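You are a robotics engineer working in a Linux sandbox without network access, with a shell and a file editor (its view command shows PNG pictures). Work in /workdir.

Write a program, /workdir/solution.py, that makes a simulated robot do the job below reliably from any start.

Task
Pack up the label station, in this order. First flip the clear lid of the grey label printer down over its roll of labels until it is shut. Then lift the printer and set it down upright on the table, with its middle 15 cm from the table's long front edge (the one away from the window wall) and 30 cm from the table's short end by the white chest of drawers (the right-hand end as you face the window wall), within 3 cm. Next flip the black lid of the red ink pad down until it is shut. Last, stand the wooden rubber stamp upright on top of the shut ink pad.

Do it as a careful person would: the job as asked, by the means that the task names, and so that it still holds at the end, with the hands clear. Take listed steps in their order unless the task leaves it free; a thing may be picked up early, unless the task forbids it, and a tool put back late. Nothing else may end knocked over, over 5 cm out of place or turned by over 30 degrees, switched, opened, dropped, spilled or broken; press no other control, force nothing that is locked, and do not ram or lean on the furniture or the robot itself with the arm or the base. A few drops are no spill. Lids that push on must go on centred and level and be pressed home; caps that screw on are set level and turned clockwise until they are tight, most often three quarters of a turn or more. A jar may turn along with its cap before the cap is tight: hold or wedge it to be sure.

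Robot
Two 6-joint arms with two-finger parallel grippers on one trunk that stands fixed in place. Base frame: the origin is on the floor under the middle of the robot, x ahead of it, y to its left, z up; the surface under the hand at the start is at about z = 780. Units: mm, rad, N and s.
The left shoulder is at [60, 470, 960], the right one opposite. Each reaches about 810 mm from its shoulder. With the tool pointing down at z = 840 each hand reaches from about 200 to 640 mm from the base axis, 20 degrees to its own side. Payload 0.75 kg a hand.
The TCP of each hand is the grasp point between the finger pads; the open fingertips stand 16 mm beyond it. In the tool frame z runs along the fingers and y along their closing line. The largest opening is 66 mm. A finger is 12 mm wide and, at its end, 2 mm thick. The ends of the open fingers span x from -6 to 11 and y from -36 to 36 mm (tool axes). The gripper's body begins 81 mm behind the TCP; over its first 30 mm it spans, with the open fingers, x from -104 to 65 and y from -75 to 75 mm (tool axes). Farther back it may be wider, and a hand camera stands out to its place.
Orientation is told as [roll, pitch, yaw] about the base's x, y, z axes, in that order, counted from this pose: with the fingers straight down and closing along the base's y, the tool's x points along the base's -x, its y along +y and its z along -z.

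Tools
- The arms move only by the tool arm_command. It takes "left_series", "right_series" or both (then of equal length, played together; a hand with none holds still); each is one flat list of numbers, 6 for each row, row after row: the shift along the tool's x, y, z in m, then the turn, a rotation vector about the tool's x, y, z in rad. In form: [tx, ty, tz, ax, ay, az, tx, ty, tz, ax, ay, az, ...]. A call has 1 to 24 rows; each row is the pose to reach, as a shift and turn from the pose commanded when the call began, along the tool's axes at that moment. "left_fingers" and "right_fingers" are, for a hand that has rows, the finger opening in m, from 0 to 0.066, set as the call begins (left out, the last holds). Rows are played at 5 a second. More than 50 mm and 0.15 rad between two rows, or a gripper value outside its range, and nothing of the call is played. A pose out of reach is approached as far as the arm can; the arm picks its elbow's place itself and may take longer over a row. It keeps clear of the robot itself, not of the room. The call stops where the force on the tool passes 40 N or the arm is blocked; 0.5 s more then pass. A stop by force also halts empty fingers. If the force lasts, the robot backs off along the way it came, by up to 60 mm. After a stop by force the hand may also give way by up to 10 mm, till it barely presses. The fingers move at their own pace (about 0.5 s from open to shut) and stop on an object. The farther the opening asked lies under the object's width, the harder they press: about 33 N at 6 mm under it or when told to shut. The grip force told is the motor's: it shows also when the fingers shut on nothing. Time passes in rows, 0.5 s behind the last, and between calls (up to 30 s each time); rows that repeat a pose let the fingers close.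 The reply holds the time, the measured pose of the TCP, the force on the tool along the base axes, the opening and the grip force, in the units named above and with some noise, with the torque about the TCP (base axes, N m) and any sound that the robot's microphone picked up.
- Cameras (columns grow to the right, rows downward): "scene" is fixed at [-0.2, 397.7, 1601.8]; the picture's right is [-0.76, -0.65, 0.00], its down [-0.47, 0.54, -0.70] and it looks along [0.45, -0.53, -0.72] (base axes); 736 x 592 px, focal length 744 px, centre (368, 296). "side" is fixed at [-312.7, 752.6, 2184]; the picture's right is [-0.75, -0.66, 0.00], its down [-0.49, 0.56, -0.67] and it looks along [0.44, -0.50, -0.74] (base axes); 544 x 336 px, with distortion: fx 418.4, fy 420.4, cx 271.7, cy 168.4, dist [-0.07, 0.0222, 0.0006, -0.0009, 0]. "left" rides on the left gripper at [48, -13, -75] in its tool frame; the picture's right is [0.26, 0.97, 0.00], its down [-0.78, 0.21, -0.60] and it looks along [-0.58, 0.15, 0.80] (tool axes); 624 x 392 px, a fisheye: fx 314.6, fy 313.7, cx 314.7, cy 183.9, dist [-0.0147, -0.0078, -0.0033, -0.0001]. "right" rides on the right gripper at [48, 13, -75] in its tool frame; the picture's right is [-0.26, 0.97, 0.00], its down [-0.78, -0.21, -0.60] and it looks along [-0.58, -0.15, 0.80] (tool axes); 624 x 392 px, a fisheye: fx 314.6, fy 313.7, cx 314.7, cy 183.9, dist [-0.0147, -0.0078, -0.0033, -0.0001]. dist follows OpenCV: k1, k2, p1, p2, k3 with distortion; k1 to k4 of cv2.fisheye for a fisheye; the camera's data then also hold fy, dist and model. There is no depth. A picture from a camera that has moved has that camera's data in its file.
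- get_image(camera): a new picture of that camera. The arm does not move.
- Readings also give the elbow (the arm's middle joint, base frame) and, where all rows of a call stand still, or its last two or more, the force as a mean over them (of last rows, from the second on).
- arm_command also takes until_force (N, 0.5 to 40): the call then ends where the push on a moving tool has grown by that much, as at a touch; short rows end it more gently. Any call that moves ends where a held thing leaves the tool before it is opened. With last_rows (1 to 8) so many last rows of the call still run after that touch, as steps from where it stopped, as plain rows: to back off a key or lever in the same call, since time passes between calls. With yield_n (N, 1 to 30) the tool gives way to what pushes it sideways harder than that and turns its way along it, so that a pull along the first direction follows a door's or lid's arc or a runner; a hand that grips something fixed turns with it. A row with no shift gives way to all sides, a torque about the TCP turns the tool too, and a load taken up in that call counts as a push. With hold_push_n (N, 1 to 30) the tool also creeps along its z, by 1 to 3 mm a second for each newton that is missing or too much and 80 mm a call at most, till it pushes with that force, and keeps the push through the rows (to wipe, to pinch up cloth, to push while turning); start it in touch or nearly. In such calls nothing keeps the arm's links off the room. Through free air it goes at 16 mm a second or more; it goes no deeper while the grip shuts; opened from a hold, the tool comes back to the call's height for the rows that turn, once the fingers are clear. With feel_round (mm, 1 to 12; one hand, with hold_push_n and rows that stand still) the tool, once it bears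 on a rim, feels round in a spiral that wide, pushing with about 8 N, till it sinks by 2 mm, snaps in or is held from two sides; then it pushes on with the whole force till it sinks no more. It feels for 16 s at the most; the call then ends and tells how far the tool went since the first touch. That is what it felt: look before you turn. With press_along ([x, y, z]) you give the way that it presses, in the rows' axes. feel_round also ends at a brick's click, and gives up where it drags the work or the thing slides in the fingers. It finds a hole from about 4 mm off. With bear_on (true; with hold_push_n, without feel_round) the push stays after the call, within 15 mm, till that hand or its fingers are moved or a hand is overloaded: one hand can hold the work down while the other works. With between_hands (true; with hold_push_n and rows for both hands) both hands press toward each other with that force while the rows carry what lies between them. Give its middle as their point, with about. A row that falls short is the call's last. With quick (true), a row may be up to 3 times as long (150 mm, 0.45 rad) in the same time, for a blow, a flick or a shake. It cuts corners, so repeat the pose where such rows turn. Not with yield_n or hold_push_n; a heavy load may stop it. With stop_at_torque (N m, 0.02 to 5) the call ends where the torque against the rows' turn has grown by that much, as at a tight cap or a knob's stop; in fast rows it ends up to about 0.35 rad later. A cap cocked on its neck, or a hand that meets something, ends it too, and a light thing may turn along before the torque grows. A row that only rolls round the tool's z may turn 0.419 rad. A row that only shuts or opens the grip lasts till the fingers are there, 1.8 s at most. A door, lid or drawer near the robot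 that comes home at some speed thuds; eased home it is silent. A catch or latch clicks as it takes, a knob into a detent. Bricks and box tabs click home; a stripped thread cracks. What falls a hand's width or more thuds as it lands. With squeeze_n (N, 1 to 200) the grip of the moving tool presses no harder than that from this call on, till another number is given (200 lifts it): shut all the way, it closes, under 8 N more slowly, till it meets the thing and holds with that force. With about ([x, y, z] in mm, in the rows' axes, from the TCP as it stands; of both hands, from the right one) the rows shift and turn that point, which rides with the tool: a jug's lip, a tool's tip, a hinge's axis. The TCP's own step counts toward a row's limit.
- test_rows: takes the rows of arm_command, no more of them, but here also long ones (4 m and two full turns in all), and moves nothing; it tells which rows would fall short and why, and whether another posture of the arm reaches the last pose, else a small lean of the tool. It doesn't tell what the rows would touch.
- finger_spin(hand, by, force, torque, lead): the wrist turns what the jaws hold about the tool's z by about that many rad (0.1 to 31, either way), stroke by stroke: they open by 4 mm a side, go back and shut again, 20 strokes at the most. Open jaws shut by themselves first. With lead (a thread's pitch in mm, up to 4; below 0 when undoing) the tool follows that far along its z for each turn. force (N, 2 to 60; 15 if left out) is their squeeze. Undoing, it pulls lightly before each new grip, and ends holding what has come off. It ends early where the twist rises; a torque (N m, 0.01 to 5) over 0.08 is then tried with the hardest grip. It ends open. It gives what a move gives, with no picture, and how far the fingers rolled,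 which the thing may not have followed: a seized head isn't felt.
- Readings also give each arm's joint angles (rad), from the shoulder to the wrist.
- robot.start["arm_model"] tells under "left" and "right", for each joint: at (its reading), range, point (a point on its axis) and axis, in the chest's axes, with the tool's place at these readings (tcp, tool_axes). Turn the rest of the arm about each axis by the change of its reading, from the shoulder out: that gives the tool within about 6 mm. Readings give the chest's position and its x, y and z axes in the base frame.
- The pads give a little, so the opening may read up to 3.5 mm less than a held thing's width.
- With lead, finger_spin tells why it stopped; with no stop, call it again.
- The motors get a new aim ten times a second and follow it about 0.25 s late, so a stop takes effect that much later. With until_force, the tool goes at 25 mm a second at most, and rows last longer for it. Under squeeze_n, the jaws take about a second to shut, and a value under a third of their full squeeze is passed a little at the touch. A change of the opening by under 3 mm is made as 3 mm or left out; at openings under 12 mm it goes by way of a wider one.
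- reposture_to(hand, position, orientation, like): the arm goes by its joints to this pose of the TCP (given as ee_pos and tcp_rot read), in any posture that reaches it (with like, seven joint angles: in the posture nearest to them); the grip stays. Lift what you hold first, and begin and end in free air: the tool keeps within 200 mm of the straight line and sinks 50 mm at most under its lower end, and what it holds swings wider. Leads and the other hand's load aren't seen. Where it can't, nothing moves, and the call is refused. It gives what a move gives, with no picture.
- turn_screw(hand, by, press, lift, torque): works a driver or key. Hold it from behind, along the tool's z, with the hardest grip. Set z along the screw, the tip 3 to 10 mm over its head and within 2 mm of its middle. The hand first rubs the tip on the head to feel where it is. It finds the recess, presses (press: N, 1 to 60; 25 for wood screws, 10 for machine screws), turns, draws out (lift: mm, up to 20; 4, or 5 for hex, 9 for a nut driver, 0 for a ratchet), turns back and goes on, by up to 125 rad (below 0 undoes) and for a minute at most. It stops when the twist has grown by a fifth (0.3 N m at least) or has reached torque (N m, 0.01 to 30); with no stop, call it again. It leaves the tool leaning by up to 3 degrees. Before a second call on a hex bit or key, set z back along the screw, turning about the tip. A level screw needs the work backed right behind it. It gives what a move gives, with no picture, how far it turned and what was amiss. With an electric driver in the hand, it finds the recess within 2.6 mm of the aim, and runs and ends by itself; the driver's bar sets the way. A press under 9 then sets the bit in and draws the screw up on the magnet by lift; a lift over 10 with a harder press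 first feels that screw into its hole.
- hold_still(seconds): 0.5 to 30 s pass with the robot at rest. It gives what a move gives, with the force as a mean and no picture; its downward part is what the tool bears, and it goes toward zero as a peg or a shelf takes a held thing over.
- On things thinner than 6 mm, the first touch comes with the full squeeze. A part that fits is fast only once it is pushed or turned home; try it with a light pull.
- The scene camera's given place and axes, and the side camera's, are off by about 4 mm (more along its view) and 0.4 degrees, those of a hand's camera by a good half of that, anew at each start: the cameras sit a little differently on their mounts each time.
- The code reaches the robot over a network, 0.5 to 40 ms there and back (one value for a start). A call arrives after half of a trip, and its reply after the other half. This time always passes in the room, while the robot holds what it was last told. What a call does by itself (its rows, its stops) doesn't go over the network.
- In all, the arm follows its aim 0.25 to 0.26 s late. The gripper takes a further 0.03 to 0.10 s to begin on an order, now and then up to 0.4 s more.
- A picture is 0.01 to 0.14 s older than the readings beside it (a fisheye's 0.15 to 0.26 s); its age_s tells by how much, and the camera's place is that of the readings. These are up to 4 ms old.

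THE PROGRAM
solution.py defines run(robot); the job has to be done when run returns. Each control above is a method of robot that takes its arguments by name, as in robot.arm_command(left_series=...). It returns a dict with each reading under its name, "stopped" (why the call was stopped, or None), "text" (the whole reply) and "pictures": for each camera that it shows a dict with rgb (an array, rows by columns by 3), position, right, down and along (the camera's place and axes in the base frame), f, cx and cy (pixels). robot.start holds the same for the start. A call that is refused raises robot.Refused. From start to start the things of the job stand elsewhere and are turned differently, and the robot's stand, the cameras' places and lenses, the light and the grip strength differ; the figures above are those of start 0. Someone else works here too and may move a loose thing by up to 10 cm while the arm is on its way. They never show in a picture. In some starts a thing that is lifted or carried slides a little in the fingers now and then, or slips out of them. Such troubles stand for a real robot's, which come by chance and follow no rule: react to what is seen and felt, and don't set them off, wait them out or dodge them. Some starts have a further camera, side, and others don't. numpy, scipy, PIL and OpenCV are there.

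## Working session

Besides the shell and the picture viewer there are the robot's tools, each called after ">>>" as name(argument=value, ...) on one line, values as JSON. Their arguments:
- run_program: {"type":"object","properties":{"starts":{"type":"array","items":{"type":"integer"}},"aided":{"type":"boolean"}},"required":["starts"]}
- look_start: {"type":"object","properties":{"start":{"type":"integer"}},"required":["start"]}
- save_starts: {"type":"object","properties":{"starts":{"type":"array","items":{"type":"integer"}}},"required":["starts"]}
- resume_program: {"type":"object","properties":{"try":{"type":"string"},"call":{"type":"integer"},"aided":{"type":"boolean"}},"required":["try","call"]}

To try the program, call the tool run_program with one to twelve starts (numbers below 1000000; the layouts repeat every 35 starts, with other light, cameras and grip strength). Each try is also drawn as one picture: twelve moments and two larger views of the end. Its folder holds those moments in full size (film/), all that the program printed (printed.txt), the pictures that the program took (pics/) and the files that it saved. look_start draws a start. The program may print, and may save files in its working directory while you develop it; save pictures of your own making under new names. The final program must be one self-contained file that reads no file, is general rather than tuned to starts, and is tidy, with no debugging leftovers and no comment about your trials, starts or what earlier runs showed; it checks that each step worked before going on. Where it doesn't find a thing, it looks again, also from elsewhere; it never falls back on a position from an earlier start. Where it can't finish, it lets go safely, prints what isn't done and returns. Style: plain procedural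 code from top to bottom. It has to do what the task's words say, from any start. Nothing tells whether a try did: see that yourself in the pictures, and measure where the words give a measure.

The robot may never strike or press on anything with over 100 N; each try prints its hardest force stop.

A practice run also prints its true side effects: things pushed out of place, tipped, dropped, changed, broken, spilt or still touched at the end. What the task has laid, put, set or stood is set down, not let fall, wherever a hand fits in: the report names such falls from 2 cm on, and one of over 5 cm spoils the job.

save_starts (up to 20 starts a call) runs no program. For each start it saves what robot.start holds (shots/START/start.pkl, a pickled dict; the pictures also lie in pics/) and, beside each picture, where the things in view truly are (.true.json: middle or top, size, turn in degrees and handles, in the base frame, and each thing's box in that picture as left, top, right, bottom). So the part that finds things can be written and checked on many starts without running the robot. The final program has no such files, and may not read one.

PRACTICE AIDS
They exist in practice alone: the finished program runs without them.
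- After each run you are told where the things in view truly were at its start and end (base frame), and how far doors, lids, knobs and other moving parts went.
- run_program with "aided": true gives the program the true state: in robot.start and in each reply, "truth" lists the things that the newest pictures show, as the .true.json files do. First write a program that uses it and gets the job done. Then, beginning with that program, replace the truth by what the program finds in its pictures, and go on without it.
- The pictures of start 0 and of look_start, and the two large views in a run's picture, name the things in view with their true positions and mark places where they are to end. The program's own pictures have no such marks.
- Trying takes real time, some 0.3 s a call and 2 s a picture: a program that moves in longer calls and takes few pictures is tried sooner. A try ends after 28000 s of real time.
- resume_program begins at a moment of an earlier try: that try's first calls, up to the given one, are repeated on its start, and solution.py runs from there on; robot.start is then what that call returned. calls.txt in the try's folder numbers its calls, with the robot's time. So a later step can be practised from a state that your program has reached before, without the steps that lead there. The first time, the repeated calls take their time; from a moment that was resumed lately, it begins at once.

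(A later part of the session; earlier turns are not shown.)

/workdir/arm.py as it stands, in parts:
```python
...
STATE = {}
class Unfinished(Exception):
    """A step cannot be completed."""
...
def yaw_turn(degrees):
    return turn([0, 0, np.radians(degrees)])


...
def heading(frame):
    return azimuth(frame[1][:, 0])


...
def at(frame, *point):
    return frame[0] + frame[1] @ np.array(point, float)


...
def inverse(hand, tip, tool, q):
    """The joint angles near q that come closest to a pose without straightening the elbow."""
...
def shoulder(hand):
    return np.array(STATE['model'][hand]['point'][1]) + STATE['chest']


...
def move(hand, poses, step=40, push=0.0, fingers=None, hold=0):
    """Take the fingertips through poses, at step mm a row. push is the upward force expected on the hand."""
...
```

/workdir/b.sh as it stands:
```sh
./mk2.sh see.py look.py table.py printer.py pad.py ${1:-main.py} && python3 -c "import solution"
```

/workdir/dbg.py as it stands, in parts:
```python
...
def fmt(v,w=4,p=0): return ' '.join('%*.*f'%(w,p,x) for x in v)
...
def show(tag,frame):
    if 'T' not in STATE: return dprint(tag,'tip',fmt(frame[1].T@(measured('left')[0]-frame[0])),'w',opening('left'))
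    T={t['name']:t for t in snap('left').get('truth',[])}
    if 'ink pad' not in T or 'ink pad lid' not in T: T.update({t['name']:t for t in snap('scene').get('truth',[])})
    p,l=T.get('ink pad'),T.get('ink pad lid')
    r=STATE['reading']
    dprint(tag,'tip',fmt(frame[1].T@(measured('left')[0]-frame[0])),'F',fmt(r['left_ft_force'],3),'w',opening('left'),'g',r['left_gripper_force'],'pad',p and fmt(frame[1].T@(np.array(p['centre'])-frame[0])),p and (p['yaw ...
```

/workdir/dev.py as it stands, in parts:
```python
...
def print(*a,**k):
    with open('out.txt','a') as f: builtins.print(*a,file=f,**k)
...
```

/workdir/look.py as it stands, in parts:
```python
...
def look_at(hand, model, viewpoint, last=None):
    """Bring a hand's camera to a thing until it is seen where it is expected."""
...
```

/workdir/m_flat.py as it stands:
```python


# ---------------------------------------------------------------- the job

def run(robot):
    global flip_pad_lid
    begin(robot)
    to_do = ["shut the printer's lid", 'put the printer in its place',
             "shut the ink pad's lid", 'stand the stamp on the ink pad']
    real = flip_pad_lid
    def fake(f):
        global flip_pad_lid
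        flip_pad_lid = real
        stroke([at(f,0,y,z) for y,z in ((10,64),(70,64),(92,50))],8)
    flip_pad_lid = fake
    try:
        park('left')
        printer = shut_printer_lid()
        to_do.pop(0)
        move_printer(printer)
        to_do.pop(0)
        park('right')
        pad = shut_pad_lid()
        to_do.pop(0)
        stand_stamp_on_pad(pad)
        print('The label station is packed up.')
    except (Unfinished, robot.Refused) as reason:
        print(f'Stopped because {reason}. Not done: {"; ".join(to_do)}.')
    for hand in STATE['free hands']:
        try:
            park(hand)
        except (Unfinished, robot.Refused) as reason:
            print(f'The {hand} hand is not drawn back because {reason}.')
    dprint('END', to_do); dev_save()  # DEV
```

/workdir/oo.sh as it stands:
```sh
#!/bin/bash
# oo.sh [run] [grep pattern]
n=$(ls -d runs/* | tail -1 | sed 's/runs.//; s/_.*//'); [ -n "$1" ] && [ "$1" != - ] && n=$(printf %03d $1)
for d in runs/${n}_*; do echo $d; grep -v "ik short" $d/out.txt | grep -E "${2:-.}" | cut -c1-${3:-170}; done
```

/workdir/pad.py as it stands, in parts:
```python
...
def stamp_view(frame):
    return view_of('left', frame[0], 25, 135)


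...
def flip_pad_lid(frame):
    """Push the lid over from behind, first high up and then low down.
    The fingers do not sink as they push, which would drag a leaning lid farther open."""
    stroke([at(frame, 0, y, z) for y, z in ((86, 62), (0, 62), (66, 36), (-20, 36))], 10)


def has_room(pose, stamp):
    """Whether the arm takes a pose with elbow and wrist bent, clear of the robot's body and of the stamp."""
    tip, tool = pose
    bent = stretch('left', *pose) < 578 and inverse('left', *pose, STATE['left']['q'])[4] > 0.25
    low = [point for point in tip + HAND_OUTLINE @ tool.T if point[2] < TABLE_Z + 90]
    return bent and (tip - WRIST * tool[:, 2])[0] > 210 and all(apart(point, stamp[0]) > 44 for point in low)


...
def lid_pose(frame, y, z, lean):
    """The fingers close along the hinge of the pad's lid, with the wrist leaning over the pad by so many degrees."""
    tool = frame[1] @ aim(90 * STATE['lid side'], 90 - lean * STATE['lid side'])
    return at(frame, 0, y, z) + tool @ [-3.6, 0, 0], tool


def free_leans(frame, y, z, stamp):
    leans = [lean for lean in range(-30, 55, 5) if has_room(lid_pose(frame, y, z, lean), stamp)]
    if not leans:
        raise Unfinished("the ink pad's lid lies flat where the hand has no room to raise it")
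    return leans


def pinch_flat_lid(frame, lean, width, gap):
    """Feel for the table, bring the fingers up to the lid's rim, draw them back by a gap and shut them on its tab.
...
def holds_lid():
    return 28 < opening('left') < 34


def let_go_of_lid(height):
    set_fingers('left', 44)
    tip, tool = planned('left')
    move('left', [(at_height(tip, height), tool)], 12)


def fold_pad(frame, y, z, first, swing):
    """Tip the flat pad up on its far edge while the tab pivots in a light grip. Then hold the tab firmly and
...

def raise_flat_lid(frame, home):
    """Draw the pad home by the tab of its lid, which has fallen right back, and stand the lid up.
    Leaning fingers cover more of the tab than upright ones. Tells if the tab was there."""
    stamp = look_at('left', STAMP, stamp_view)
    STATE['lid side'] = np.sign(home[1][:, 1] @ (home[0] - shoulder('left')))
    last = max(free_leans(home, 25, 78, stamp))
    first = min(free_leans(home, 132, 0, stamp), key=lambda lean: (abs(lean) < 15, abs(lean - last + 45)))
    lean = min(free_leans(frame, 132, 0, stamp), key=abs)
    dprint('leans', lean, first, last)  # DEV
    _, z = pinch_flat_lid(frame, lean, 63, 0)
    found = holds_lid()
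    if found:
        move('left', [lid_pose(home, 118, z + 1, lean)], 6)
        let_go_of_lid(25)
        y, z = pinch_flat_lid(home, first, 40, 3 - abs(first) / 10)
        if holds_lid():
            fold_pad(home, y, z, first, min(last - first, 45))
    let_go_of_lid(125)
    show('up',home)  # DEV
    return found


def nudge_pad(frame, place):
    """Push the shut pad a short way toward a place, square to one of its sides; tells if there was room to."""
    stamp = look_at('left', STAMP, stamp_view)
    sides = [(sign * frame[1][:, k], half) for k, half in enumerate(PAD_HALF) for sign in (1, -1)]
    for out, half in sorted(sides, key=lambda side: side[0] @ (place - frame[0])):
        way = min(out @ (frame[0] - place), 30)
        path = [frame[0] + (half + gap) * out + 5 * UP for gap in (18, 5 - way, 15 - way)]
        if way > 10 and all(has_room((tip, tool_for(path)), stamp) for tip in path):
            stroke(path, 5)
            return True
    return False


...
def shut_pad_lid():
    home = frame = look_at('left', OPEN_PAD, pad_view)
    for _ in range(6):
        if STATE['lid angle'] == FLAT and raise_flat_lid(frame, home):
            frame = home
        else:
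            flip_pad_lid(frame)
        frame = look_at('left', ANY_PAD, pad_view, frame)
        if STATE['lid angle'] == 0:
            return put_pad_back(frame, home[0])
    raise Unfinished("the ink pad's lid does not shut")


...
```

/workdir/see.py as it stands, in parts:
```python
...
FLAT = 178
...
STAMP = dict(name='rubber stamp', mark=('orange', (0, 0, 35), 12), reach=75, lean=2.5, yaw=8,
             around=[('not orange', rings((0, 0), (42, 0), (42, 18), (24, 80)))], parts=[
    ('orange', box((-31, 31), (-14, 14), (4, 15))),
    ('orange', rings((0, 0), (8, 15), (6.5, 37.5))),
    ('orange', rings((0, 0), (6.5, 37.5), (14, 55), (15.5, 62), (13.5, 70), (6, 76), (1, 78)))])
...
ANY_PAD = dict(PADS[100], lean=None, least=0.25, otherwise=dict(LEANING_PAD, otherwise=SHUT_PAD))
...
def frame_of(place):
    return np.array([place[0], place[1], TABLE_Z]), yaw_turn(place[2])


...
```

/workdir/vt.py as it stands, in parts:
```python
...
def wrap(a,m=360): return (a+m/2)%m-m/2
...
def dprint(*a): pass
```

>>> resume_program(try="099_start5094", call=31, aided=true)

```text
start 5094: the program ran to its end; ended at 68 s after 9 calls; force stops 0; side effects: none; picture: runs/105_start5094/film.png
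truly, at the start (base frame, mm): printer lid middle [569.0, -147.0, 890.0], turned to 105.0 degrees (shut 0.0, open 105.0); label printer middle [421.0, -147.0, 820.0], turned -90.0 degrees; sorting table top [706.0, 258.0, 780.0], turned -90.0 degrees; ink pad lid middle [484.0, 85.0, 822.0], turned to 100.3 degrees (shut 0.0, open 178.0); rubber stamp middle [414.0, 391.0, 819.0], turned -75.0 degrees; ink pad middle [436.0, 93.0, 787.0], turned -100.0 degrees; printer power switch middle [372.0, -107.0, 859.0], turned to -12.0 degrees (shut -12.0, open 12.0); print key middle [373.0, -187.0, 858.0], slid to -0.0 (shut 0.0, open 3.0); printer lid latch middle [408.0, -192.0, 864.0], slid to -0.0 (shut 0.0, open 6.0); label roll middle [465.0, -147.0, 828.0], turned 0.0 degrees
truly, at the end (base frame, mm): printer lid middle [482.0, -248.0, 868.0], turned to 0.1 degrees (shut 0.0, open 105.0); label printer middle [427.0, -250.0, 820.0], turned -88.0 degrees; sorting table top [706.0, 258.0, 780.0], turned -90.0 degrees; ink pad lid middle [484.0, 85.0, 822.0], turned to 100.3 degrees (shut 0.0, open 178.0); rubber stamp middle [414.0, 391.0, 819.0], turned -75.0 degrees; ink pad middle [436.0, 93.0, 787.0], turned -100.0 degrees; printer lid latch middle [416.0, -295.0, 864.0], slid to -0.0 (shut 0.0, open 6.0); printer power switch middle [377.0, -212.0, 859.0], turned to -12.0 degrees (shut -12.0, open 12.0); print key middle [380.0, -292.0, 858.0], slid to -0.0 (shut 0.0, open 3.0); label roll middle [471.0, -245.0, 828.0], turned 2.0 degrees; delivery card middle [630.0, -260.0, 780.0], turned -90.0 degrees; parcel scale tare button middle [655.0, -101.0, 809.0], slid to -0.0 (shut 0.0, open 2.0); parcel scale middle [770.0, -20.0, 794.0], turned -90.0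 degrees
truly, parts that move: printer lid turns from 0 (shut) to 105 (open) degrees: 105 at the start, -0 to 105 on the way, 0.1 at the end; ink pad lid turns from 0 (shut) to 178 (open) degrees: 100.3 at the start, 100.3 to 100.3 on the way, 100.3 at the end; printer power switch turns from -12 (shut) to 12 (open) degrees: -12 at the start, -12 to -12 on the way, -12 at the end; print key slides from 0 (shut) to 3 (open) mm: -0 at the start, -0 to -0 on the way, -0 at the end; printer lid latch slides from 0 (shut) to 6 (open) mm: -0 at the start, -0 to -0 on the way, -0 at the end; parcel scale tare button slides from 0 (shut) to 2 (open) mm: -0 at the start, -0 to -0 on the way, -0 at the end
```

```bash
cd /workdir && ./oo.sh - . 200
```

```text
runs/105_start5094
(np.float64(12.19119214941357), -1, -1, 1)
 P  422 -247  822 yaw 0 tilt 2 FL,FR,RL,RR   5  -1   5  -1
rocked  P  427 -250  820 yaw 2 tilt 0 FL,FR,RL,RR  -0  -0  -0  -0
  hang 0.64 3 short 1.2
LATCH end      -0.0  P  427 -250  820 yaw 2 tilt 0 tip  431 -247  904 e  0.7  0.7 -1.2 w54.6
      P  427 -250  820 yaw 2 tilt 0 FL,FR,RL,RR  -0  -0  -0  -0 tip -0.8  1.7 123.8 F    1   -1   -9
```

```bash
cd /workdir && grep -v mount runs/099_start5097/out.txt | grep -A70 -m1 'left  pad' | cut -c1-110 | grep -v '^    ->' | head -60; for s in 5095 5096 5098 5099 5100 5101; do echo $s; grep -E '^(leans|shut|fold|tilt) |lid (45|70|85)|>> .*stopped' runs/099_start$s/out.txt | grep -v 't *[0-9]* tip.* d[0-9]' | cut -c1-75 | tr '\n' ';' | sed 's/  */ /g'; echo; done
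```

```text
  t 71 left  pad     q0.64 at  371   61  774 yaw   31 lean 2.4 lid 100 zero  0.0  0.0  0.0  0.0  0.0  0.0
down   t 77 tip  366   79  847 d498 e  1  -1   3 F  1  -2   5 lag -1 -17  -4 w0.0 g18 
pushed t 80 tip  316  146  828 d415 e  0  -0  -2 F 11 -13  -6 lag  1  25  -6 w0.0 g18 
  t 83 left  pad     q0.93 at  449   29  780 yaw   35 lean 0.0 lid 178 zero -0.8 -0.4 -0.3  0.5  1.6  4.8
  t 85 left  pad     q0.71 at  449   29  780 yaw   34 lean 0.0 lid 178 zero -0.8 -0.4 -0.3  0.5  1.6  4.8
  t 85 scene stamp   q0.95 at  317  229  780 yaw  176 lean 0.0
  t 89 left  stamp   q0.95 at  319  238  778 yaw   -3 lean 1.0 zero -0.8 -0.4 -0.3  0.5  1.6  4.8
leans 0 15 20
table tip   -2  128    5 w 62.7
in tip    2  103    6 w 62.7
shut tip   -0  101    5 w 31.0
table tip   -0  130    5 w 39.9
in tip    2  104    7 w 40.3
shut tip   -0  107    6 w 31.0
  >> ['stopped in row 10 (left hand): the held thing left the tool; the commanded pose is now the measured one
tilt tip   -3   21  150 w 1.3
fold tip   -3   20  151 w 0.0
up tip   -2   18  132 w 43.9
  t158 left  pad     q0.55 at  351   90  780 yaw   40 lean 0.0 lid 178 zero -0.8 -0.5 -0.3  0.6  1.7  4.7
  t160 left  pad     q0.71 at  351   91  780 yaw   40 lean 0.0 lid 178 zero -0.8 -0.5 -0.3  0.6  1.7  4.7
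  t160 scene stamp   q0.95 at  317  228  780 yaw   -4 lean 0.0
  t164 left  stamp   q0.95 at  319  237  781 yaw   -3 lean 1.3 zero -0.8 -0.5 -0.3  0.6  1.7  4.7
leans 30 15 20
table tip   -0  128    6 w 62.7
in tip    0  105    8 w 62.7
shut tip    1  106    6 w 29.4
table tip    1  131    5 w 40.3
in tip    1  104    9 w 40.3
shut tip   -2  106    5 w 31.0
  >> ['stopped in row 9 (left hand): the held thing left the tool; the commanded pose is now the measured one'
tilt tip   -0   20  151 w 15.8
fold tip   -0   19  154 w 0.0
up tip   -0   18  133 w 44.6
  t225 left  pad     q0.75 at  369   69  780 yaw   36 lean 0.0 lid 178 zero -0.7 -0.4 -0.3  0.8  1.9  4.7
  t225 scene stamp   q0.95 at  317  229  780 yaw   -4 lean 0.0
  t228 left  stamp   q0.95 at  317  237  779 yaw   -3 lean 0.3 zero -0.7 -0.4 -0.3  0.8  1.9  4.7
leans 5 15 20
table tip    0  128    4 w 62.7
in tip    0  102    9 w 63.0
shut tip   -5  101    5 w 31.4
table tip   -0  128    5 w 40.3
in tip    1  108    6 w 40.3
shut tip   -3  109    6 w 30.4
  >> ['stopped in row 12 (left hand): the held thing left the tool; the commanded pose is now the measured one
tilt tip   -1   16  148 w 10.9
fold tip   -1   15  151 w 0.0
up tip   -1   14  133 w 44.6
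  t294 left  pad     q0.53 at  348   91  780 yaw   40 lean 0.0 lid 178 zero -0.7 -0.5 -0.3  0.8  1.9  4.7
  t296 left  pad     q0.69 at  349   91  780 yaw   40 lean 0.0 lid 178 zero -0.7 -0.5 -0.3  0.8  1.9  4.7
  t296 scene stamp   q0.95 at  317  228  780 yaw  175 lean 0.0
  t299 left  stamp   q0.95 at  317  237  780 yaw   -3 lean 0.7 zero -0.7 -0.5 -0.3  0.8  1.9  4.7
leans 30 15 20
table tip   -0  129    6 w 62.7
in tip   -0  104    8 w 63.0
shut tip    5  105    7 w 28.4
table tip    0  129    5 w 40.3
  >> ['stopped in row 7 (left hand): the force on the tool passed its limit at 40 N (the readings are from aft
in tip    0  123    6 w 40.9
shut tip   -6  126    6 w 23.1
5095
leans 0 -15 30;shut tip -3 109 7 w 30.9;shut tip 0 105 9 w 30.9;tilt tip -0 65 107 w 31.8;fold tip -2 28 89 w 30.6;
5096
leans 0 -30 15;shut tip -2 108 3 w 31.0;shut tip 2 104 6 w 0.0; >> ['stopped in row 1 (left hand): the force on the tool passed its limit;leans 0 -30 15;shut tip 1 103 3 w 31.0;shut tip -0 105 6 w 31.0;tilt tip 3 66 110 w 31.7;fold tip 2 27 84 w 31.0; t224 left pad q0.74 at 367 45 780 yaw -9 lean 0.0 lid 70 zero ; t226 left pad q0.75 at 366 45 780 yaw -10 lean 0.0 lid 70 zero ;
5098
leans 25 25 50;shut tip -0 112 6 w 31.1;shut tip 1 115 7 w 31.1;tilt tip -1 35 137 w 31.8;fold tip 0 39 88 w 31.1; t277 left pad q0.83 at 450 57 780 yaw -71 lean 0.0 lid 70 zero ;
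5099
 >> ['stopped in row 5 (right hand): the held thing left the tool; the com;leans 0 -15 30;shut tip -2 105 4 w 31.0;shut tip -0 104 6 w 31.0; >> ['stopped in row 22 (left hand): the held thing left the tool; the com;tilt tip -4 70 103 w 10.1;fold tip -5 70 106 w 0.0;leans 0 -15 35;shut tip 0 101 5 w 30.8;shut tip 0 104 8 w 30.8;tilt tip -2 66 109 w 31.9;fold tip -3 29 88 w 30.8; t292 left pad q0.73 at 457 95 780 yaw 122 lean 0.0 lid 85 zero ;
5100
leans 15 15 50;shut tip -3 110 5 w 31.1;shut tip -1 114 4 w 31.1;tilt tip 3 53 122 w 31.9;fold tip 4 36 86 w 31.1;
5101
leans 5 15 50;shut tip 1 111 6 w 31.3;shut tip 1 113 7 w 30.9;tilt tip 2 54 128 w 32.0;fold tip 2 36 90 w 30.9; t211 left pad q0.78 at 381 98 780 yaw 177 lean 0.0 lid 85 zero ;
```

```bash
cd /workdir && cat > q10.py <<'E'
exec(open('/workdir/vt.py').read())
for f in ('look.py','pad.py'): exec(open(f).read())
STATE['left']={'q':np.array([0.892,0.223,1.281,-0.002,1.651,0.89])}
def leans(fr,y,z,st):
    try: return free_leans(fr,y,z,st)
    except Unfinished: return []
for s in range(35):
    T=tr0(s); home=frame_of([*T['ink pad']['centre'][:2],T['ink pad']['yaw']]); st=frame_of([*T['rubber stamp']['centre'][:2],0])
    STATE['lid side'] = np.sign(home[1][:, 1] @ (home[0] - shoulder('left')))
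    STATE['left']['q']=inverse('left',*stamp_view(st),np.array([0.892,0.223,1.281,-0.002,1.651,0.89]))
    o='%2d side %2d'%(s,STATE['lid side'])
    for dx,dy,da in ((0,0,0),(28,0,0),(-28,0,0),(0,28,0),(0,-28,0),(0,0,18),(0,0,-18)):
        fr=(at(home,dx,dy,0),home[1]@yaw_turn(da)); a,b=leans(fr,132,0,st),leans(fr,25,78,st)
        o+=' | '+('%3d..%2d %2d'%(a[0],a[-1],b[-1]) if a and b else '    none  ')
    a,b=leans(home,132,0,st),leans(home,25,78,st)
    ok=a and b and any(abs(l)>=15 and b[-1]-l>=30 for l in a)
    if not ok: print(o)
E
time python3 q10.py
```

```text
 0 side  1 |  20..40 35 |  20..40 35 |  20..40 35 |  30..40 35 |  15..35 35 |  20..50 50 |  20..45 50
 5 side -1 |     none   |     none   |  15..50 50 |   5..15 50 |     none   |  10..20 50 |     none  
 6 side  1 |     none   |  20..50 50 |     none   |     none   |     none   |  50..50 50 |     none  
 7 side -1 | -15..40  5 | -15..45 10 | -10..35  0 |  -5..50 15 | -20..30  0 | -10..45  5 | -25..40  5
 8 side  1 |   5..35 35 |   5..35 30 |  10..35 35 |  15..35 35 |   0..30 30 |   5..50 50 |   5..50 50
 9 side -1 | -30..30 -5 | -30..20 -10 | -30..35  0 | -25..40  5 | -30..20 -10 | -30..30 -5 | -30..30 -10
11 side  1 |  -5..30 30 |  -5..30 30 |   0..30 50 |   5..30 30 | -10..30 30 |  -5..50 35 |  -5..50 50
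13 side  1 |  25..40 40 |  25..40 40 |  30..45 40 |  35..45 40 |  20..40 40 |  25..40 40 |  25..50 50
14 side  1 |  25..45 50 |  25..50 50 |  25..40 40 |  35..45 50 |  15..40 50 |  20..50 50 |  25..40 35
16 side  1 |  20..40 35 |  20..40 35 |  20..35 35 |  25..40 40 |  10..35 35 |  20..50 50 |  20..40 35
19 side  1 |  25..50 50 |  30..50 50 |  20..50 50 |  35..50 50 |  15..50 50 |  20..50 50 |  25..45 50
22 side -1 |  10..50 20 |     none   | -15..50 20 |     none   |  -5..50 15 | -15..50 20 | -15..45 20
23 side  1 |  25..50 50 |     none   |  10..50 50 |  35..50 50 |  20..50 50 |   5..50 50 |  30..50 50
32 side -1 |     none   |     none   |     none   |     none   |     none   |     none   | -30..-15 25
real	0m14.321s
user	0m14.272s
sys	0m0.104s
```

```bash
cd /workdir && python3 - <<'E'
s=open('pad.py').read()
s=s.replace('''    leans = [lean for lean in range(-30, 55, 5) if has_room(lid_pose(frame, y, z, lean), stamp)]
    if not leans:
        raise Unfinished("the ink pad's lid lies flat where the hand has no room to raise it")
    return leans
''','''    return [lean for lean in range(-30, 55, 5) if has_room(lid_pose(frame, y, z, lean), stamp)]


def plan_fold(home, stamp):
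    """A frame near the pad's home where the hand has room to raise the lid, with its first lean and its swing.
    Leaning fingers cover more of the tab than upright ones."""
    plans = []
    for x, y in ((0, 0), (26, 0), (-26, 0), (0, 26), (0, -26)):
        for yaw in (0, 16, -16):
            frame = at(home, x, y, 0), home[1] @ yaw_turn(yaw)
            last = max(free_leans(frame, 25, 78, stamp), default=-90)
            plans += [(abs(last - first - 45) + 20 * (abs(first) < 15) + abs(x + y) / 2 + abs(yaw) * 0.7,
                       (frame, first, min(last - first, 45)))
                      for first in free_leans(frame, 132, 0, stamp) if first <= last]
    return min(plans, key=lambda plan: plan[0])[1] if plans else None
''')
a=s.index('def raise_flat_lid'); b=s.index('def nudge_pad')
s=s[:a]+'''def raise_flat_lid(frame, home):
    """Draw the pad homeward by the tab of its lid, which has fallen right back, and stand the lid up.
    Returns where the pad should then be, or None if the tab was not there."""
    stamp = look_at('left', STAMP, stamp_view)
    STATE['lid side'] = np.sign(home[1][:, 1] @ (home[0] - shoulder('left')))
    leans, plan = free_leans(frame, 132, 0, stamp), plan_fold(home, stamp)
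    if not leans or not plan:
        raise Unfinished("the ink pad's lid lies flat where the hand has no room to raise it")
    lean, (place, first, swing) = min(leans, key=abs), plan
    dprint('leans', lean, first, swing, fmt(home[1].T @ (place[0] - home[0])), round(heading(place) - heading(home)))  # DEV
    _, z = pinch_flat_lid(frame, lean, 63, 0)
    found = holds_lid()
    if found:
        move('left', [lid_pose(place, 118, z + 1, lean)], 6)
        let_go_of_lid(25)
        y, z = pinch_flat_lid(place, first, 40, 3 - abs(first) / 10)
        if holds_lid():
            fold_pad(place, y, z, first, swing)
    let_go_of_lid(125)
    show('up',place)  # DEV
    return place if found else None


'''+s[b:]
s=s.replace('''        if STATE['lid angle'] == FLAT and raise_flat_lid(frame, home):
            frame = home
        else:
            flip_pad_lid(frame)
        frame = look_at('left', ANY_PAD, pad_view, frame)
''','''        raised = STATE['lid angle'] == FLAT and raise_flat_lid(frame, home)
        if not raised:
            flip_pad_lid(frame)
        frame = look_at('left', ANY_PAD, pad_view, raised or frame)
''')
open('pad.py','w').write(s)
E
cat > q11.py <<'E'
exec(open('/workdir/vt.py').read())
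for f in ('look.py','pad.py'): exec(open(f).read())
STATE['left']={}
o=[]
for s in range(35):
    T=tr0(s); home=frame_of([*T['ink pad']['centre'][:2],T['ink pad']['yaw']]); st=frame_of([*T['rubber stamp']['centre'][:2],0])
    STATE['lid side'] = np.sign(home[1][:, 1] @ (home[0] - shoulder('left')))
    STATE['left']['q']=inverse('left',*stamp_view(st),np.array([0.892,0.223,1.281,-0.002,1.651,0.89]))
    p=plan_fold(home,st)
    o.append('%d: '%s+('none' if not p else '%d,%d,%d f%d s%d'%(*np.round(home[1].T@(p[0][0]-home[0]))[:2],round(wrap(heading(p[0])-heading(home))),p[1],p[2])))
print(' | '.join(o))
E
time python3 q11.py
```

```text
0: 0,0,16 f20 s30 | 1: 0,0,0 f-15 s45 | 2: 0,0,0 f-15 s45 | 3: 0,0,0 f15 s35 | 4: 0,0,0 f-20 s30 | 5: 0,0,16 f15 s35 | 6: 26,0,0 f20 s30 | 7: 0,0,0 f-15 s20 | 8: 0,0,16 f15 s35 | 9: 0,0,0 f-30 s25 | 10: 0,0,0 f15 s35 | 11: 0,0,-16 f15 s35 | 12: 0,0,0 f15 s35 | 13: 0,0,0 f25 s15 | 14: 0,0,0 f25 s25 | 15: 0,0,0 f15 s35 | 16: 0,0,16 f20 s30 | 17: 0,0,0 f15 s35 | 18: 0,0,0 f15 s35 | 19: 0,0,0 f25 s25 | 20: 0,0,0 f-15 s45 | 21: 0,0,0 f-30 s45 | 22: 0,0,16 f-15 s35 | 23: 0,0,0 f25 s25 | 24: 0,0,0 f-15 s45 | 25: 0,0,0 f15 s35 | 26: 0,0,0 f15 s35 | 27: 0,0,0 f-15 s45 | 28: 0,0,0 f-30 s35 | 29: 0,0,0 f15 s35 | 30: 0,0,0 f15 s35 | 31: 0,0,0 f15 s35 | 32: 0,0,-16 f-20 s45 | 33: 0,0,0 f15 s35 | 34: 0,0,0 f15 s35
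real	0m25.272s
user	0m25.311s
sys	0m0.057s
```

```bash
cd /workdir && python3 - <<'E'
s=open('pad.py').read()
a=s.index("            plans += [("); b=s.index("    return min(plans")
s=s[:a]+'''            for first in free_leans(frame, 132, 0, stamp):
                room = last - first
                cost = abs(room - 45) + 2 * max(25 - room, 0) + 20 * (abs(first) < 15) + abs(x + y) / 2 + abs(yaw) * 0.7
                if room >= 0:
                    plans.append((cost, (frame, first, min(room, 45))))
'''+s[b:]
open('pad.py','w').write(s)
E
python3 q11.py | tr '|' '\n' | grep -E ' (7|13):' | tr '\n' ' '; ./b.sh m_flat.py
```

```text
 7: 0,0,-16 f-25 s30   13: 0,0,-16 f25 s25  
```

>>> run_program(starts=[5107,5110,5115,5116,5117,5121,5123,5132], aided=true)

```text
start 5107: the program ran to its end; ended at 131 s after 82 calls; force stops 0; side effects: none; picture: runs/106_start5107/film.png
truly, at the start (base frame, mm): printer lid middle [531.0, -87.0, 890.0], turned to 105.0 degrees (shut 0.0, open 105.0); label printer middle [383.0, -87.0, 820.0], turned -90.0 degrees; sorting table top [706.0, 208.0, 780.0], turned -90.0 degrees; ink pad lid middle [432.0, 166.0, 822.0], turned to 100.3 degrees (shut 0.0, open 178.0); rubber stamp middle [386.0, 233.0, 819.0], turned 163.0 degrees; ink pad middle [442.0, 118.0, 787.0], turned 12.0 degrees; print key middle [335.0, -127.0, 858.0], slid to -0.0 (shut 0.0, open 3.0); printer lid latch middle [370.0, -132.0, 864.0], slid to -0.0 (shut 0.0, open 6.0); printer power switch middle [334.0, -47.0, 859.0], turned to -12.0 degrees (shut -12.0, open 12.0); label roll middle [427.0, -87.0, 828.0], turned 0.0 degrees; parcel scale tare button middle [655.0, -151.0, 809.0], slid to -0.0 (shut 0.0, open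 2.0); mailing bag middle [665.0, 191.0, 793.0], turned -164.0 degrees
truly, at the end (base frame, mm): printer lid middle [484.0, -304.0, 868.0], turned to -0.0 degrees (shut 0.0, open 105.0); label printer middle [429.0, -305.0, 820.0], turned -89.0 degrees; sorting table top [706.0, 208.0, 780.0], turned -90.0 degrees; ink pad lid middle [427.0, 189.0, 793.0], turned to 164.0 degrees (shut 0.0, open 178.0); rubber stamp middle [386.0, 233.0, 819.0], turned 163.0 degrees; ink pad middle [442.0, 118.0, 787.0], turned 12.0 degrees; print key middle [382.0, -347.0, 858.0], slid to -0.0 (shut 0.0, open 3.0); printer lid latch middle [417.0, -351.0, 864.0], slid to -0.0 (shut 0.0, open 6.0); printer power switch middle [379.0, -267.0, 859.0], turned to -12.0 degrees (shut -12.0, open 12.0); label roll middle [490.0, -301.0, 828.0], turned -179.0 degrees; delivery card middle [630.0, -310.0, 780.0], turned -90.0 degrees
truly, parts that move: printer lid turns from 0 (shut) to 105 (open) degrees: 105 at the start, -0 to 105 on the way, -0 at the end; ink pad lid turns from 0 (shut) to 178 (open) degrees: 100.3 at the start, 100.3 to 164 on the way, 164 at the end; print key slides from 0 (shut) to 3 (open) mm: -0 at the start, -0 to -0 on the way, -0 at the end; printer lid latch slides from 0 (shut) to 6 (open) mm: -0 at the start, -0 to 3.8 on the way, -0 at the end; printer power switch turns from -12 (shut) to 12 (open) degrees: -12 at the start, -12 to -12 on the way, -12 at the end; parcel scale tare button slides from 0 (shut) to 2 (open) mm: -0 at the start, -0 to -0 on the way, -0 at the end
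Stopped because the ink pad's lid lies flat where the hand has no room to raise it. Not done: shut the ink pad's lid; stand the stamp on the ink pad.

start 5110: the program ran to its end; ended at 226 s after 145 calls; force stops 0; side effects: none; picture: runs/106_start5110/film.png
truly, at the start (base frame, mm): printer lid middle [517.0, -136.0, 890.0], turned to 105.0 degrees (shut 0.0, open 105.0); label printer middle [369.0, -136.0, 820.0], turned -90.0 degrees; sorting table top [706.0, 258.0, 780.0], turned -90.0 degrees; ink pad lid middle [421.0, 45.0, 822.0], turned to 100.3 degrees (shut 0.0, open 178.0); rubber stamp middle [492.0, 267.0, 819.0], turned 118.0 degrees; ink pad middle [389.0, 82.0, 787.0], turned -139.0 degrees; printer power switch middle [320.0, -96.0, 859.0], turned to -12.0 degrees (shut -12.0, open 12.0); print key middle [321.0, -176.0, 858.0], slid to -0.0 (shut 0.0, open 3.0); printer lid latch middle [356.0, -181.0, 864.0], slid to -0.0 (shut 0.0, open 6.0); label roll middle [413.0, -136.0, 828.0], turned 0.0 degrees
truly, at the end (base frame, mm): printer lid middle [477.0, -247.0, 868.0], turned to 0.0 degrees (shut 0.0, open 105.0); label printer middle [422.0, -247.0, 820.0], turned -90.0 degrees; sorting table top [706.0, 258.0, 780.0], turned -90.0 degrees; ink pad lid middle [381.0, 93.0, 794.0], turned to -0.0 degrees (shut 0.0, open 178.0); rubber stamp middle [382.0, 96.0, 835.0], turned 93.0 degrees; ink pad middle [380.0, 93.0, 787.0], turned -122.0 degrees; print key middle [374.0, -288.0, 858.0], slid to -0.0 (shut 0.0, open 3.0); printer lid latch middle [409.0, -292.0, 864.0], slid to -0.0 (shut 0.0, open 6.0); printer power switch middle [373.0, -208.0, 859.0], turned to -12.0 degrees (shut -12.0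, open 12.0); label roll middle [483.0, -247.0, 828.0], turned -180.0 degrees
truly, parts that move: printer lid turns from 0 (shut) to 105 (open) degrees: 105 at the start, -0 to 105 on the way, 0 at the end; ink pad lid turns from 0 (shut) to 178 (open) degrees: 100.3 at the start, -0 to 178 on the way, -0 at the end; printer power switch turns from -12 (shut) to 12 (open) degrees: -12 at the start, -12 to -12 on the way, -12 at the end; print key slides from 0 (shut) to 3 (open) mm: -0 at the start, -0 to -0 on the way, -0 at the end; printer lid latch slides from 0 (shut) to 6 (open) mm: -0 at the start, -0 to 3.8 on the way, -0 at the end; parcel scale tare button slides from 0 (shut) to 2 (open) mm: -0 at the start, -0 to -0 on the way, -0 at the end
The label station is packed up.

start 5115: the program ran to its end; ended at 133 s after 82 calls; force stops 0; side effects: none; picture: runs/106_start5115/film.png
truly, at the start (base frame, mm): printer lid middle [500.0, -8.0, 890.0], turned to 105.0 degrees (shut 0.0, open 105.0); label printer middle [352.0, -8.0, 820.0], turned -90.0 degrees; sorting table top [656.0, 307.0, 780.0], turned -90.0 degrees; ink pad lid middle [253.0, 227.0, 822.0], turned to 100.3 degrees (shut 0.0, open 178.0); rubber stamp middle [286.0, 300.0, 819.0], turned -102.0 degrees; ink pad middle [276.0, 185.0, 787.0], turned 28.0 degrees; printer power switch middle [303.0, 32.0, 859.0], turned to -12.0 degrees (shut -12.0, open 12.0); label roll middle [396.0, -8.0, 828.0], turned 0.0 degrees; print key middle [304.0, -48.0, 858.0], slid to -0.0 (shut 0.0, open 3.0); printer lid latch middle [339.0, -53.0, 864.0], slid to -0.0 (shut 0.0, open 6.0); mailing bag middle [615.0, 291.0, 793.0], turned -164.0 degrees
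truly, at the end (base frame, mm): printer lid middle [436.0, -206.0, 868.0], turned to 0.0 degrees (shut 0.0, open 105.0); label printer middle [382.0, -206.0, 820.0], turned -90.0 degrees; sorting table top [656.0, 307.0, 780.0], turned -90.0 degrees; ink pad lid middle [242.0, 248.0, 799.0], turned to 153.1 degrees (shut 0.0, open 178.0); rubber stamp middle [286.0, 307.0, 819.0], turned -103.0 degrees; ink pad middle [275.0, 185.0, 787.0], turned 27.0 degrees; printer lid latch middle [369.0, -251.0, 864.0], slid to -0.0 (shut 0.0, open 6.0); print key middle [334.0, -247.0, 858.0], slid to -0.0 (shut 0.0, open 3.0); printer power switch middle [333.0, -167.0, 859.0], turned to -12.0 degrees (shut -12.0, open 12.0); label roll middle [443.0, -203.0, 828.0], turned -180.0 degrees; mailing bag middle [647.0, 525.0, 795.0], turned -70.0 degrees; mailing bag middle [615.0, 291.0, 793.0], turned -164.0 degrees; delivery card middle [580.0, -210.0, 780.0], turned -90.0 degrees
truly, parts that move: printer lid turns from 0 (shut) to 105 (open) degrees: 105 at the start, -0 to 105 on the way, 0 at the end; ink pad lid turns from 0 (shut) to 178 (open) degrees: 100.3 at the start, 100.3 to 153.1 on the way, 153.1 at the end; printer power switch turns from -12 (shut) to 12 (open) degrees: -12 at the start, -12 to -12 on the way, -12 at the end; print key slides from 0 (shut) to 3 (open) mm: -0 at the start, -0 to -0 on the way, -0 at the end; printer lid latch slides from 0 (shut) to 6 (open) mm: -0 at the start, -0 to 2.2 on the way, -0 at the end; parcel scale tare button slides from 0 (shut) to 2 (open) mm: -0 at the start, -0 to -0 on the way, -0 at the end
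Stopped because the ink pad's lid lies flat where the hand has no room to raise it. Not done: shut the ink pad's lid; stand the stamp on the ink pad.

start 5116: the program ran to its end; ended at 135 s after 83 calls; force stops 0; side effects: none; picture: runs/106_start5116/film.png
truly, at the start (base frame, mm): printer lid middle [592.0, -71.0, 890.0], turned to 105.0 degrees (shut 0.0, open 105.0); label printer middle [444.0, -71.0, 820.0], turned -90.0 degrees; sorting table top [756.0, 258.0, 780.0], turned -90.0 degrees; ink pad lid middle [472.0, 38.0, 822.0], turned to 100.3 degrees (shut 0.0, open 178.0); rubber stamp middle [524.0, 258.0, 819.0], turned -112.0 degrees; ink pad middle [497.0, 79.0, 787.0], turned 149.0 degrees; print key middle [396.0, -111.0, 858.0], slid to -0.0 (shut 0.0, open 3.0); printer lid latch middle [431.0, -116.0, 864.0], slid to -0.0 (shut 0.0, open 6.0); printer power switch middle [395.0, -31.0, 859.0], turned to -12.0 degrees (shut -12.0, open 12.0); label roll middle [488.0, -71.0, 828.0], turned 0.0 degrees
truly, at the end (base frame, mm): printer lid middle [527.0, -255.0, 868.0], turned to 0.3 degrees (shut 0.0, open 105.0); label printer middle [472.0, -256.0, 820.0], turned -89.0 degrees; sorting table top [756.0, 258.0, 780.0], turned -90.0 degrees; ink pad lid middle [460.0, 17.0, 784.0], turned to 178.0 degrees (shut 0.0, open 178.0); rubber stamp middle [524.0, 258.0, 819.0], turned -112.0 degrees; ink pad middle [497.0, 79.0, 787.0], turned 149.0 degrees; print key middle [425.0, -297.0, 858.0], slid to -0.0 (shut 0.0, open 3.0); printer lid latch middle [460.0, -301.0, 864.0], slid to -0.0 (shut 0.0, open 6.0); printer power switch middle [423.0, -217.0, 859.0], turned to -12.0 degrees (shut -12.0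, open 12.0); label roll middle [533.0, -256.0, 828.0], turned -179.0 degrees
truly, parts that move: printer lid turns from 0 (shut) to 105 (open) degrees: 105 at the start, -0 to 105 on the way, 0.3 at the end; ink pad lid turns from 0 (shut) to 178 (open) degrees: 100.3 at the start, 100.3 to 178 on the way, 178 at the end; print key slides from 0 (shut) to 3 (open) mm: -0 at the start, -0 to -0 on the way, -0 at the end; printer lid latch slides from 0 (shut) to 6 (open) mm: -0 at the start, -0 to 0.6 on the way, -0 at the end; printer power switch turns from -12 (shut) to 12 (open) degrees: -12 at the start, -12 to -12 on the way, -12 at the end; parcel scale tare button slides from 0 (shut) to 2 (open) mm: -0 at the start, -0 to -0 on the way, -0 at the end; clear key slides from 0 (shut) to 3 (open) mm: -0 at the start, -0 to -0 on the way, -0 at the end
Stopped because the ink pad's lid lies flat where the hand has no room to raise it. Not done: shut the ink pad's lid; stand the stamp on the ink pad.

start 5117: the program ran to its end; ended at 228 s after 149 calls; force stops 0; side effects: none; picture: runs/106_start5117/film.png
truly, at the start (base frame, mm): printer lid middle [498.0, -135.0, 890.0], turned to 105.0 degrees (shut 0.0, open 105.0); label printer middle [350.0, -135.0, 820.0], turned -90.0 degrees; sorting table top [656.0, 208.0, 780.0], turned -90.0 degrees; ink pad lid middle [337.0, 33.0, 822.0], turned to 100.3 degrees (shut 0.0, open 178.0); rubber stamp middle [346.0, 360.0, 819.0], turned 102.0 degrees; ink pad middle [381.0, 13.0, 787.0], turned 65.0 degrees; printer lid latch middle [337.0, -180.0, 864.0], slid to -0.0 (shut 0.0, open 6.0); print key middle [302.0, -175.0, 858.0], slid to -0.0 (shut 0.0, open 3.0); printer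 power switch middle [301.0, -95.0, 859.0], turned to -12.0 degrees (shut -12.0, open 12.0); label roll middle [394.0, -135.0, 828.0], turned 0.0 degrees; parcel scale tare button middle [605.0, -151.0, 809.0], slid to -0.0 (shut 0.0, open 2.0); delivery card middle [580.0, -310.0, 780.0], turned -90.0 degrees; mailing bag middle [615.0, 191.0, 793.0], turned -164.0 degrees
truly, at the end (base frame, mm): printer lid middle [423.0, -302.0, 868.0], turned to 0.2 degrees (shut 0.0, open 105.0); label printer middle [368.0, -302.0, 820.0], turned -90.0 degrees; sorting table top [656.0, 208.0, 780.0], turned -90.0 degrees; ink pad lid middle [376.0, 14.0, 794.0], turned to -0.0 degrees (shut 0.0, open 178.0); rubber stamp middle [377.0, 15.0, 835.0], turned 68.0 degrees; ink pad middle [377.0, 13.0, 787.0], turned 59.0 degrees; printer lid latch middle [356.0, -347.0, 864.0], slid to -0.0 (shut 0.0, open 6.0); print key middle [320.0, -342.0, 858.0], slid to -0.0 (shut 0.0, open 3.0); printer power switch middle [320.0, -262.0, 859.0], turned to -12.0 degrees (shut -12.0, open 12.0); label roll middle [429.0, -302.0, 828.0], turned 180.0 degrees; delivery card middle [580.0, -310.0, 780.0], turned -90.0 degrees; mailing bag middle [647.0, 425.0, 795.0], turned -70.0 degrees
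truly, parts that move: printer lid turns from 0 (shut) to 105 (open) degrees: 105 at the start, -0 to 105 on the way, 0.2 at the end; ink pad lid turns from 0 (shut) to 178 (open) degrees: 100.3 at the start, -0 to 178 on the way, -0 at the end; printer lid latch slides from 0 (shut) to 6 (open) mm: -0 at the start, -0 to 1.3 on the way, -0 at the end; print key slides from 0 (shut) to 3 (open) mm: -0 at the start, -0 to -0 on the way, -0 at the end; printer power switch turns from -12 (shut) to 12 (open) degrees: -12 at the start, -12 to -12 on the way, -12 at the end; parcel scale tare button slides from 0 (shut) to 2 (open) mm: -0 at the start, -0 to -0 on the way, -0 at the end
The label station is packed up.

start 5121: the program ran to its end; ended at 261 s after 168 calls; force stops 0; side effects: none; picture: runs/106_start5121/film.png
truly, at the start (base frame, mm): printer lid middle [464.0, -26.0, 890.0], turned to 105.0 degrees (shut 0.0, open 105.0); label printer middle [316.0, -26.0, 820.0], turned -90.0 degrees; sorting table top [656.0, 257.0, 780.0], turned -90.0 degrees; ink pad lid middle [320.0, 79.0, 822.0], turned to 100.3 degrees (shut 0.0, open 178.0); rubber stamp middle [287.0, 280.0, 819.0], turned 30.0 degrees; ink pad middle [295.0, 120.0, 787.0], turned -148.0 degrees; printer power switch middle [267.0, 14.0, 859.0], turned to -12.0 degrees (shut -12.0, open 12.0); printer lid latch middle [303.0, -71.0, 864.0], slid to -0.0 (shut 0.0, open 6.0); label roll middle [360.0, -26.0, 828.0], turned 0.0 degrees; print key middle [268.0, -66.0, 858.0], slid to -0.0 (shut 0.0, open 3.0)
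truly, at the end (base frame, mm): printer lid middle [430.0, -249.0, 868.0], turned to 0.0 degrees (shut 0.0, open 105.0); label printer middle [375.0, -248.0, 820.0], turned -90.0 degrees; sorting table top [656.0, 257.0, 780.0], turned -90.0 degrees; ink pad lid middle [290.0, 141.0, 794.0], turned to -0.0 degrees (shut 0.0, open 178.0); rubber stamp middle [292.0, 144.0, 835.0], turned 15.0 degrees; ink pad middle [290.0, 142.0, 787.0], turned -164.0 degrees; printer lid latch middle [362.0, -293.0, 864.0], slid to -0.0 (shut 0.0, open 6.0); print key middle [327.0, -288.0, 858.0], slid to -0.0 (shut 0.0, open 3.0); printer power switch middle [327.0, -208.0, 859.0], turned to -12.0 degrees (shut -12.0, open 12.0); label roll middle [430.0, -246.0, 828.0], turned 180.0 degrees; mailing bag middle [647.0, 475.0, 795.0], turned -70.0 degrees; delivery card middle [580.0, -260.0, 780.0], turned -90.0 degrees
truly, parts that move: printer lid turns from 0 (shut) to 105 (open) degrees: 105 at the start, -0 to 105 on the way, 0 at the end; ink pad lid turns from 0 (shut) to 178 (open) degrees: 100.3 at the start, -0 to 178 on the way, -0 at the end; printer power switch turns from -12 (shut) to 12 (open) degrees: -12 at the start, -12 to -12 on the way, -12 at the end; printer lid latch slides from 0 (shut) to 6 (open) mm: -0 at the start, -0 to 3.8 on the way, -0 at the end; print key slides from 0 (shut) to 3 (open) mm: -0 at the start, -0 to -0 on the way, -0 at the end; parcel scale tare button slides from 0 (shut) to 2 (open) mm: -0 at the start, -0 to -0 on the way, -0 at the end
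The label station is packed up.

start 5123: the program ran to its end; ended at 440 s after 290 calls; force stops 0; side effects: none; picture: runs/106_start5123/film.png
truly, at the start (base frame, mm): printer lid middle [465.0, -125.0, 890.0], turned to 105.0 degrees (shut 0.0, open 105.0); label printer middle [317.0, -125.0, 820.0], turned -90.0 degrees; sorting table top [656.0, 258.0, 780.0], turned -90.0 degrees; ink pad lid middle [431.0, 24.0, 822.0], turned to 100.3 degrees (shut 0.0, open 178.0); rubber stamp middle [283.0, 319.0, 819.0], turned -146.0 degrees; ink pad middle [407.0, 66.0, 787.0], turned -150.0 degrees; printer lid latch middle [304.0, -170.0, 864.0], slid to -0.0 (shut 0.0, open 6.0); print key middle [269.0, -165.0, 858.0], slid to -0.0 (shut 0.0, open 3.0); printer power switch middle [268.0, -85.0, 859.0], turned to -12.0 degrees (shut -12.0, open 12.0); label roll middle [361.0, -125.0, 828.0], turned 0.0 degrees; parcel scale tare button middle [605.0, -101.0, 809.0], slid to -0.0 (shut 0.0, open 2.0); delivery card middle [580.0, -260.0, 780.0], turned -90.0 degrees
truly, at the end (base frame, mm): printer lid middle [434.0, -254.0, 868.0], turned to 0.3 degrees (shut 0.0, open 105.0); label printer middle [379.0, -254.0, 820.0], turned -90.0 degrees; sorting table top [656.0, 258.0, 780.0], turned -90.0 degrees; ink pad lid middle [405.0, 83.0, 794.0], turned to -0.0 degrees (shut 0.0, open 178.0); rubber stamp middle [407.0, 84.0, 835.0], turned -161.0 degrees; ink pad middle [405.0, 84.0, 787.0], turned -164.0 degrees; printer lid latch middle [366.0, -299.0, 864.0], slid to -0.0 (shut 0.0, open 6.0); print key middle [331.0, -293.0, 858.0], slid to -0.0 (shut 0.0, open 3.0); printer power switch middle [331.0, -213.0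, 859.0], turned to -12.0 degrees (shut -12.0, open 12.0); label roll middle [440.0, -254.0, 828.0], turned 180.0 degrees; delivery card middle [580.0, -260.0, 780.0], turned -90.0 degrees; mailing bag middle [647.0, 475.0, 795.0], turned -70.0 degrees
truly, parts that move: printer lid turns from 0 (shut) to 105 (open) degrees: 105 at the start, -0 to 105 on the way, 0.3 at the end; ink pad lid turns from 0 (shut) to 178 (open) degrees: 100.3 at the start, -0 to 178 on the way, -0 at the end; printer lid latch slides from 0 (shut) to 6 (open) mm: -0 at the start, -0 to 0.3 on the way, -0 at the end; print key slides from 0 (shut) to 3 (open) mm: -0 at the start, -0 to -0 on the way, -0 at the end; printer power switch turns from -12 (shut) to 12 (open) degrees: -12 at the start, -12 to -12 on the way, -12 at the end; parcel scale tare button slides from 0 (shut) to 2 (open) mm: -0 at the start, -0 to -0 on the way, -0 at the end
The label station is packed up.

start 5132: the program ran to its end; ended at 400 s after 336 calls; force stops 5, the hardest at 40 N; side effects: none; picture: runs/106_start5132/film.png
truly, at the start (base frame, mm): printer lid middle [558.0, -173.0, 890.0], turned to 105.0 degrees (shut 0.0, open 105.0); label printer middle [410.0, -173.0, 820.0], turned -90.0 degrees; sorting table top [706.0, 207.0, 780.0], turned -90.0 degrees; ink pad lid middle [340.0, 108.0, 822.0], turned to 100.3 degrees (shut 0.0, open 178.0); rubber stamp middle [319.0, 234.0, 819.0], turned -4.0 degrees; ink pad middle [369.0, 70.0, 787.0], turned 37.0 degrees; printer power switch middle [361.0, -133.0, 859.0], turned to -12.0 degrees (shut -12.0, open 12.0); print key middle [362.0, -213.0, 858.0], slid to -0.0 (shut 0.0, open 3.0); printer lid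 latch middle [397.0, -218.0, 864.0], slid to -0.0 (shut 0.0, open 6.0); label roll middle [454.0, -173.0, 828.0], turned 0.0 degrees
truly, at the end (base frame, mm): printer lid middle [487.0, -305.0, 868.0], turned to -0.0 degrees (shut 0.0, open 105.0); label printer middle [432.0, -306.0, 820.0], turned -90.0 degrees; sorting table top [706.0, 207.0, 780.0], turned -90.0 degrees; ink pad lid middle [316.0, 108.0, 784.0], turned to 178.0 degrees (shut 0.0, open 178.0); rubber stamp middle [319.0, 234.0, 819.0], turned -4.0 degrees; ink pad middle [371.0, 61.0, 787.0], turned 50.0 degrees; print key middle [384.0, -346.0, 858.0], slid to -0.0 (shut 0.0, open 3.0); printer lid latch middle [419.0, -351.0, 864.0], slid to -0.0 (shut 0.0, open 6.0); printer power switch middle [383.0, -266.0, 859.0], turned to -12.0 degrees (shut -12.0, open 12.0); label roll middle [487.0, -305.0, 828.0], turned -180.0 degrees; delivery card middle [630.0, -310.0, 780.0], turned -90.0 degrees; mailing bag middle [697.0, 425.0, 795.0], turned -70.0 degrees
truly, parts that move: printer lid turns from 0 (shut) to 105 (open) degrees: 105 at the start, -0 to 105 on the way, -0 at the end; ink pad lid turns from 0 (shut) to 178 (open) degrees: 100.3 at the start, 100.3 to 178 on the way, 178 at the end; printer power switch turns from -12 (shut) to 12 (open) degrees: -12 at the start, -12 to -12 on the way, -12 at the end; print key slides from 0 (shut) to 3 (open) mm: -0 at the start, -0 to -0 on the way, -0 at the end; printer lid latch slides from 0 (shut) to 6 (open) mm: -0 at the start, -0 to 2.8 on the way, -0 at the end; parcel scale tare button slides from 0 (shut) to 2 (open) mm: -0 at the start, -0 to -0 on the way, -0 at the end; clear key slides from 0 (shut) to 3 (open) mm: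 -0 at the start, -0 to -0 on the way, -0 at the end
Stopped because the ink pad's lid does not shut. Not done: shut the ink pad's lid; stand the stamp on the ink pad.
```

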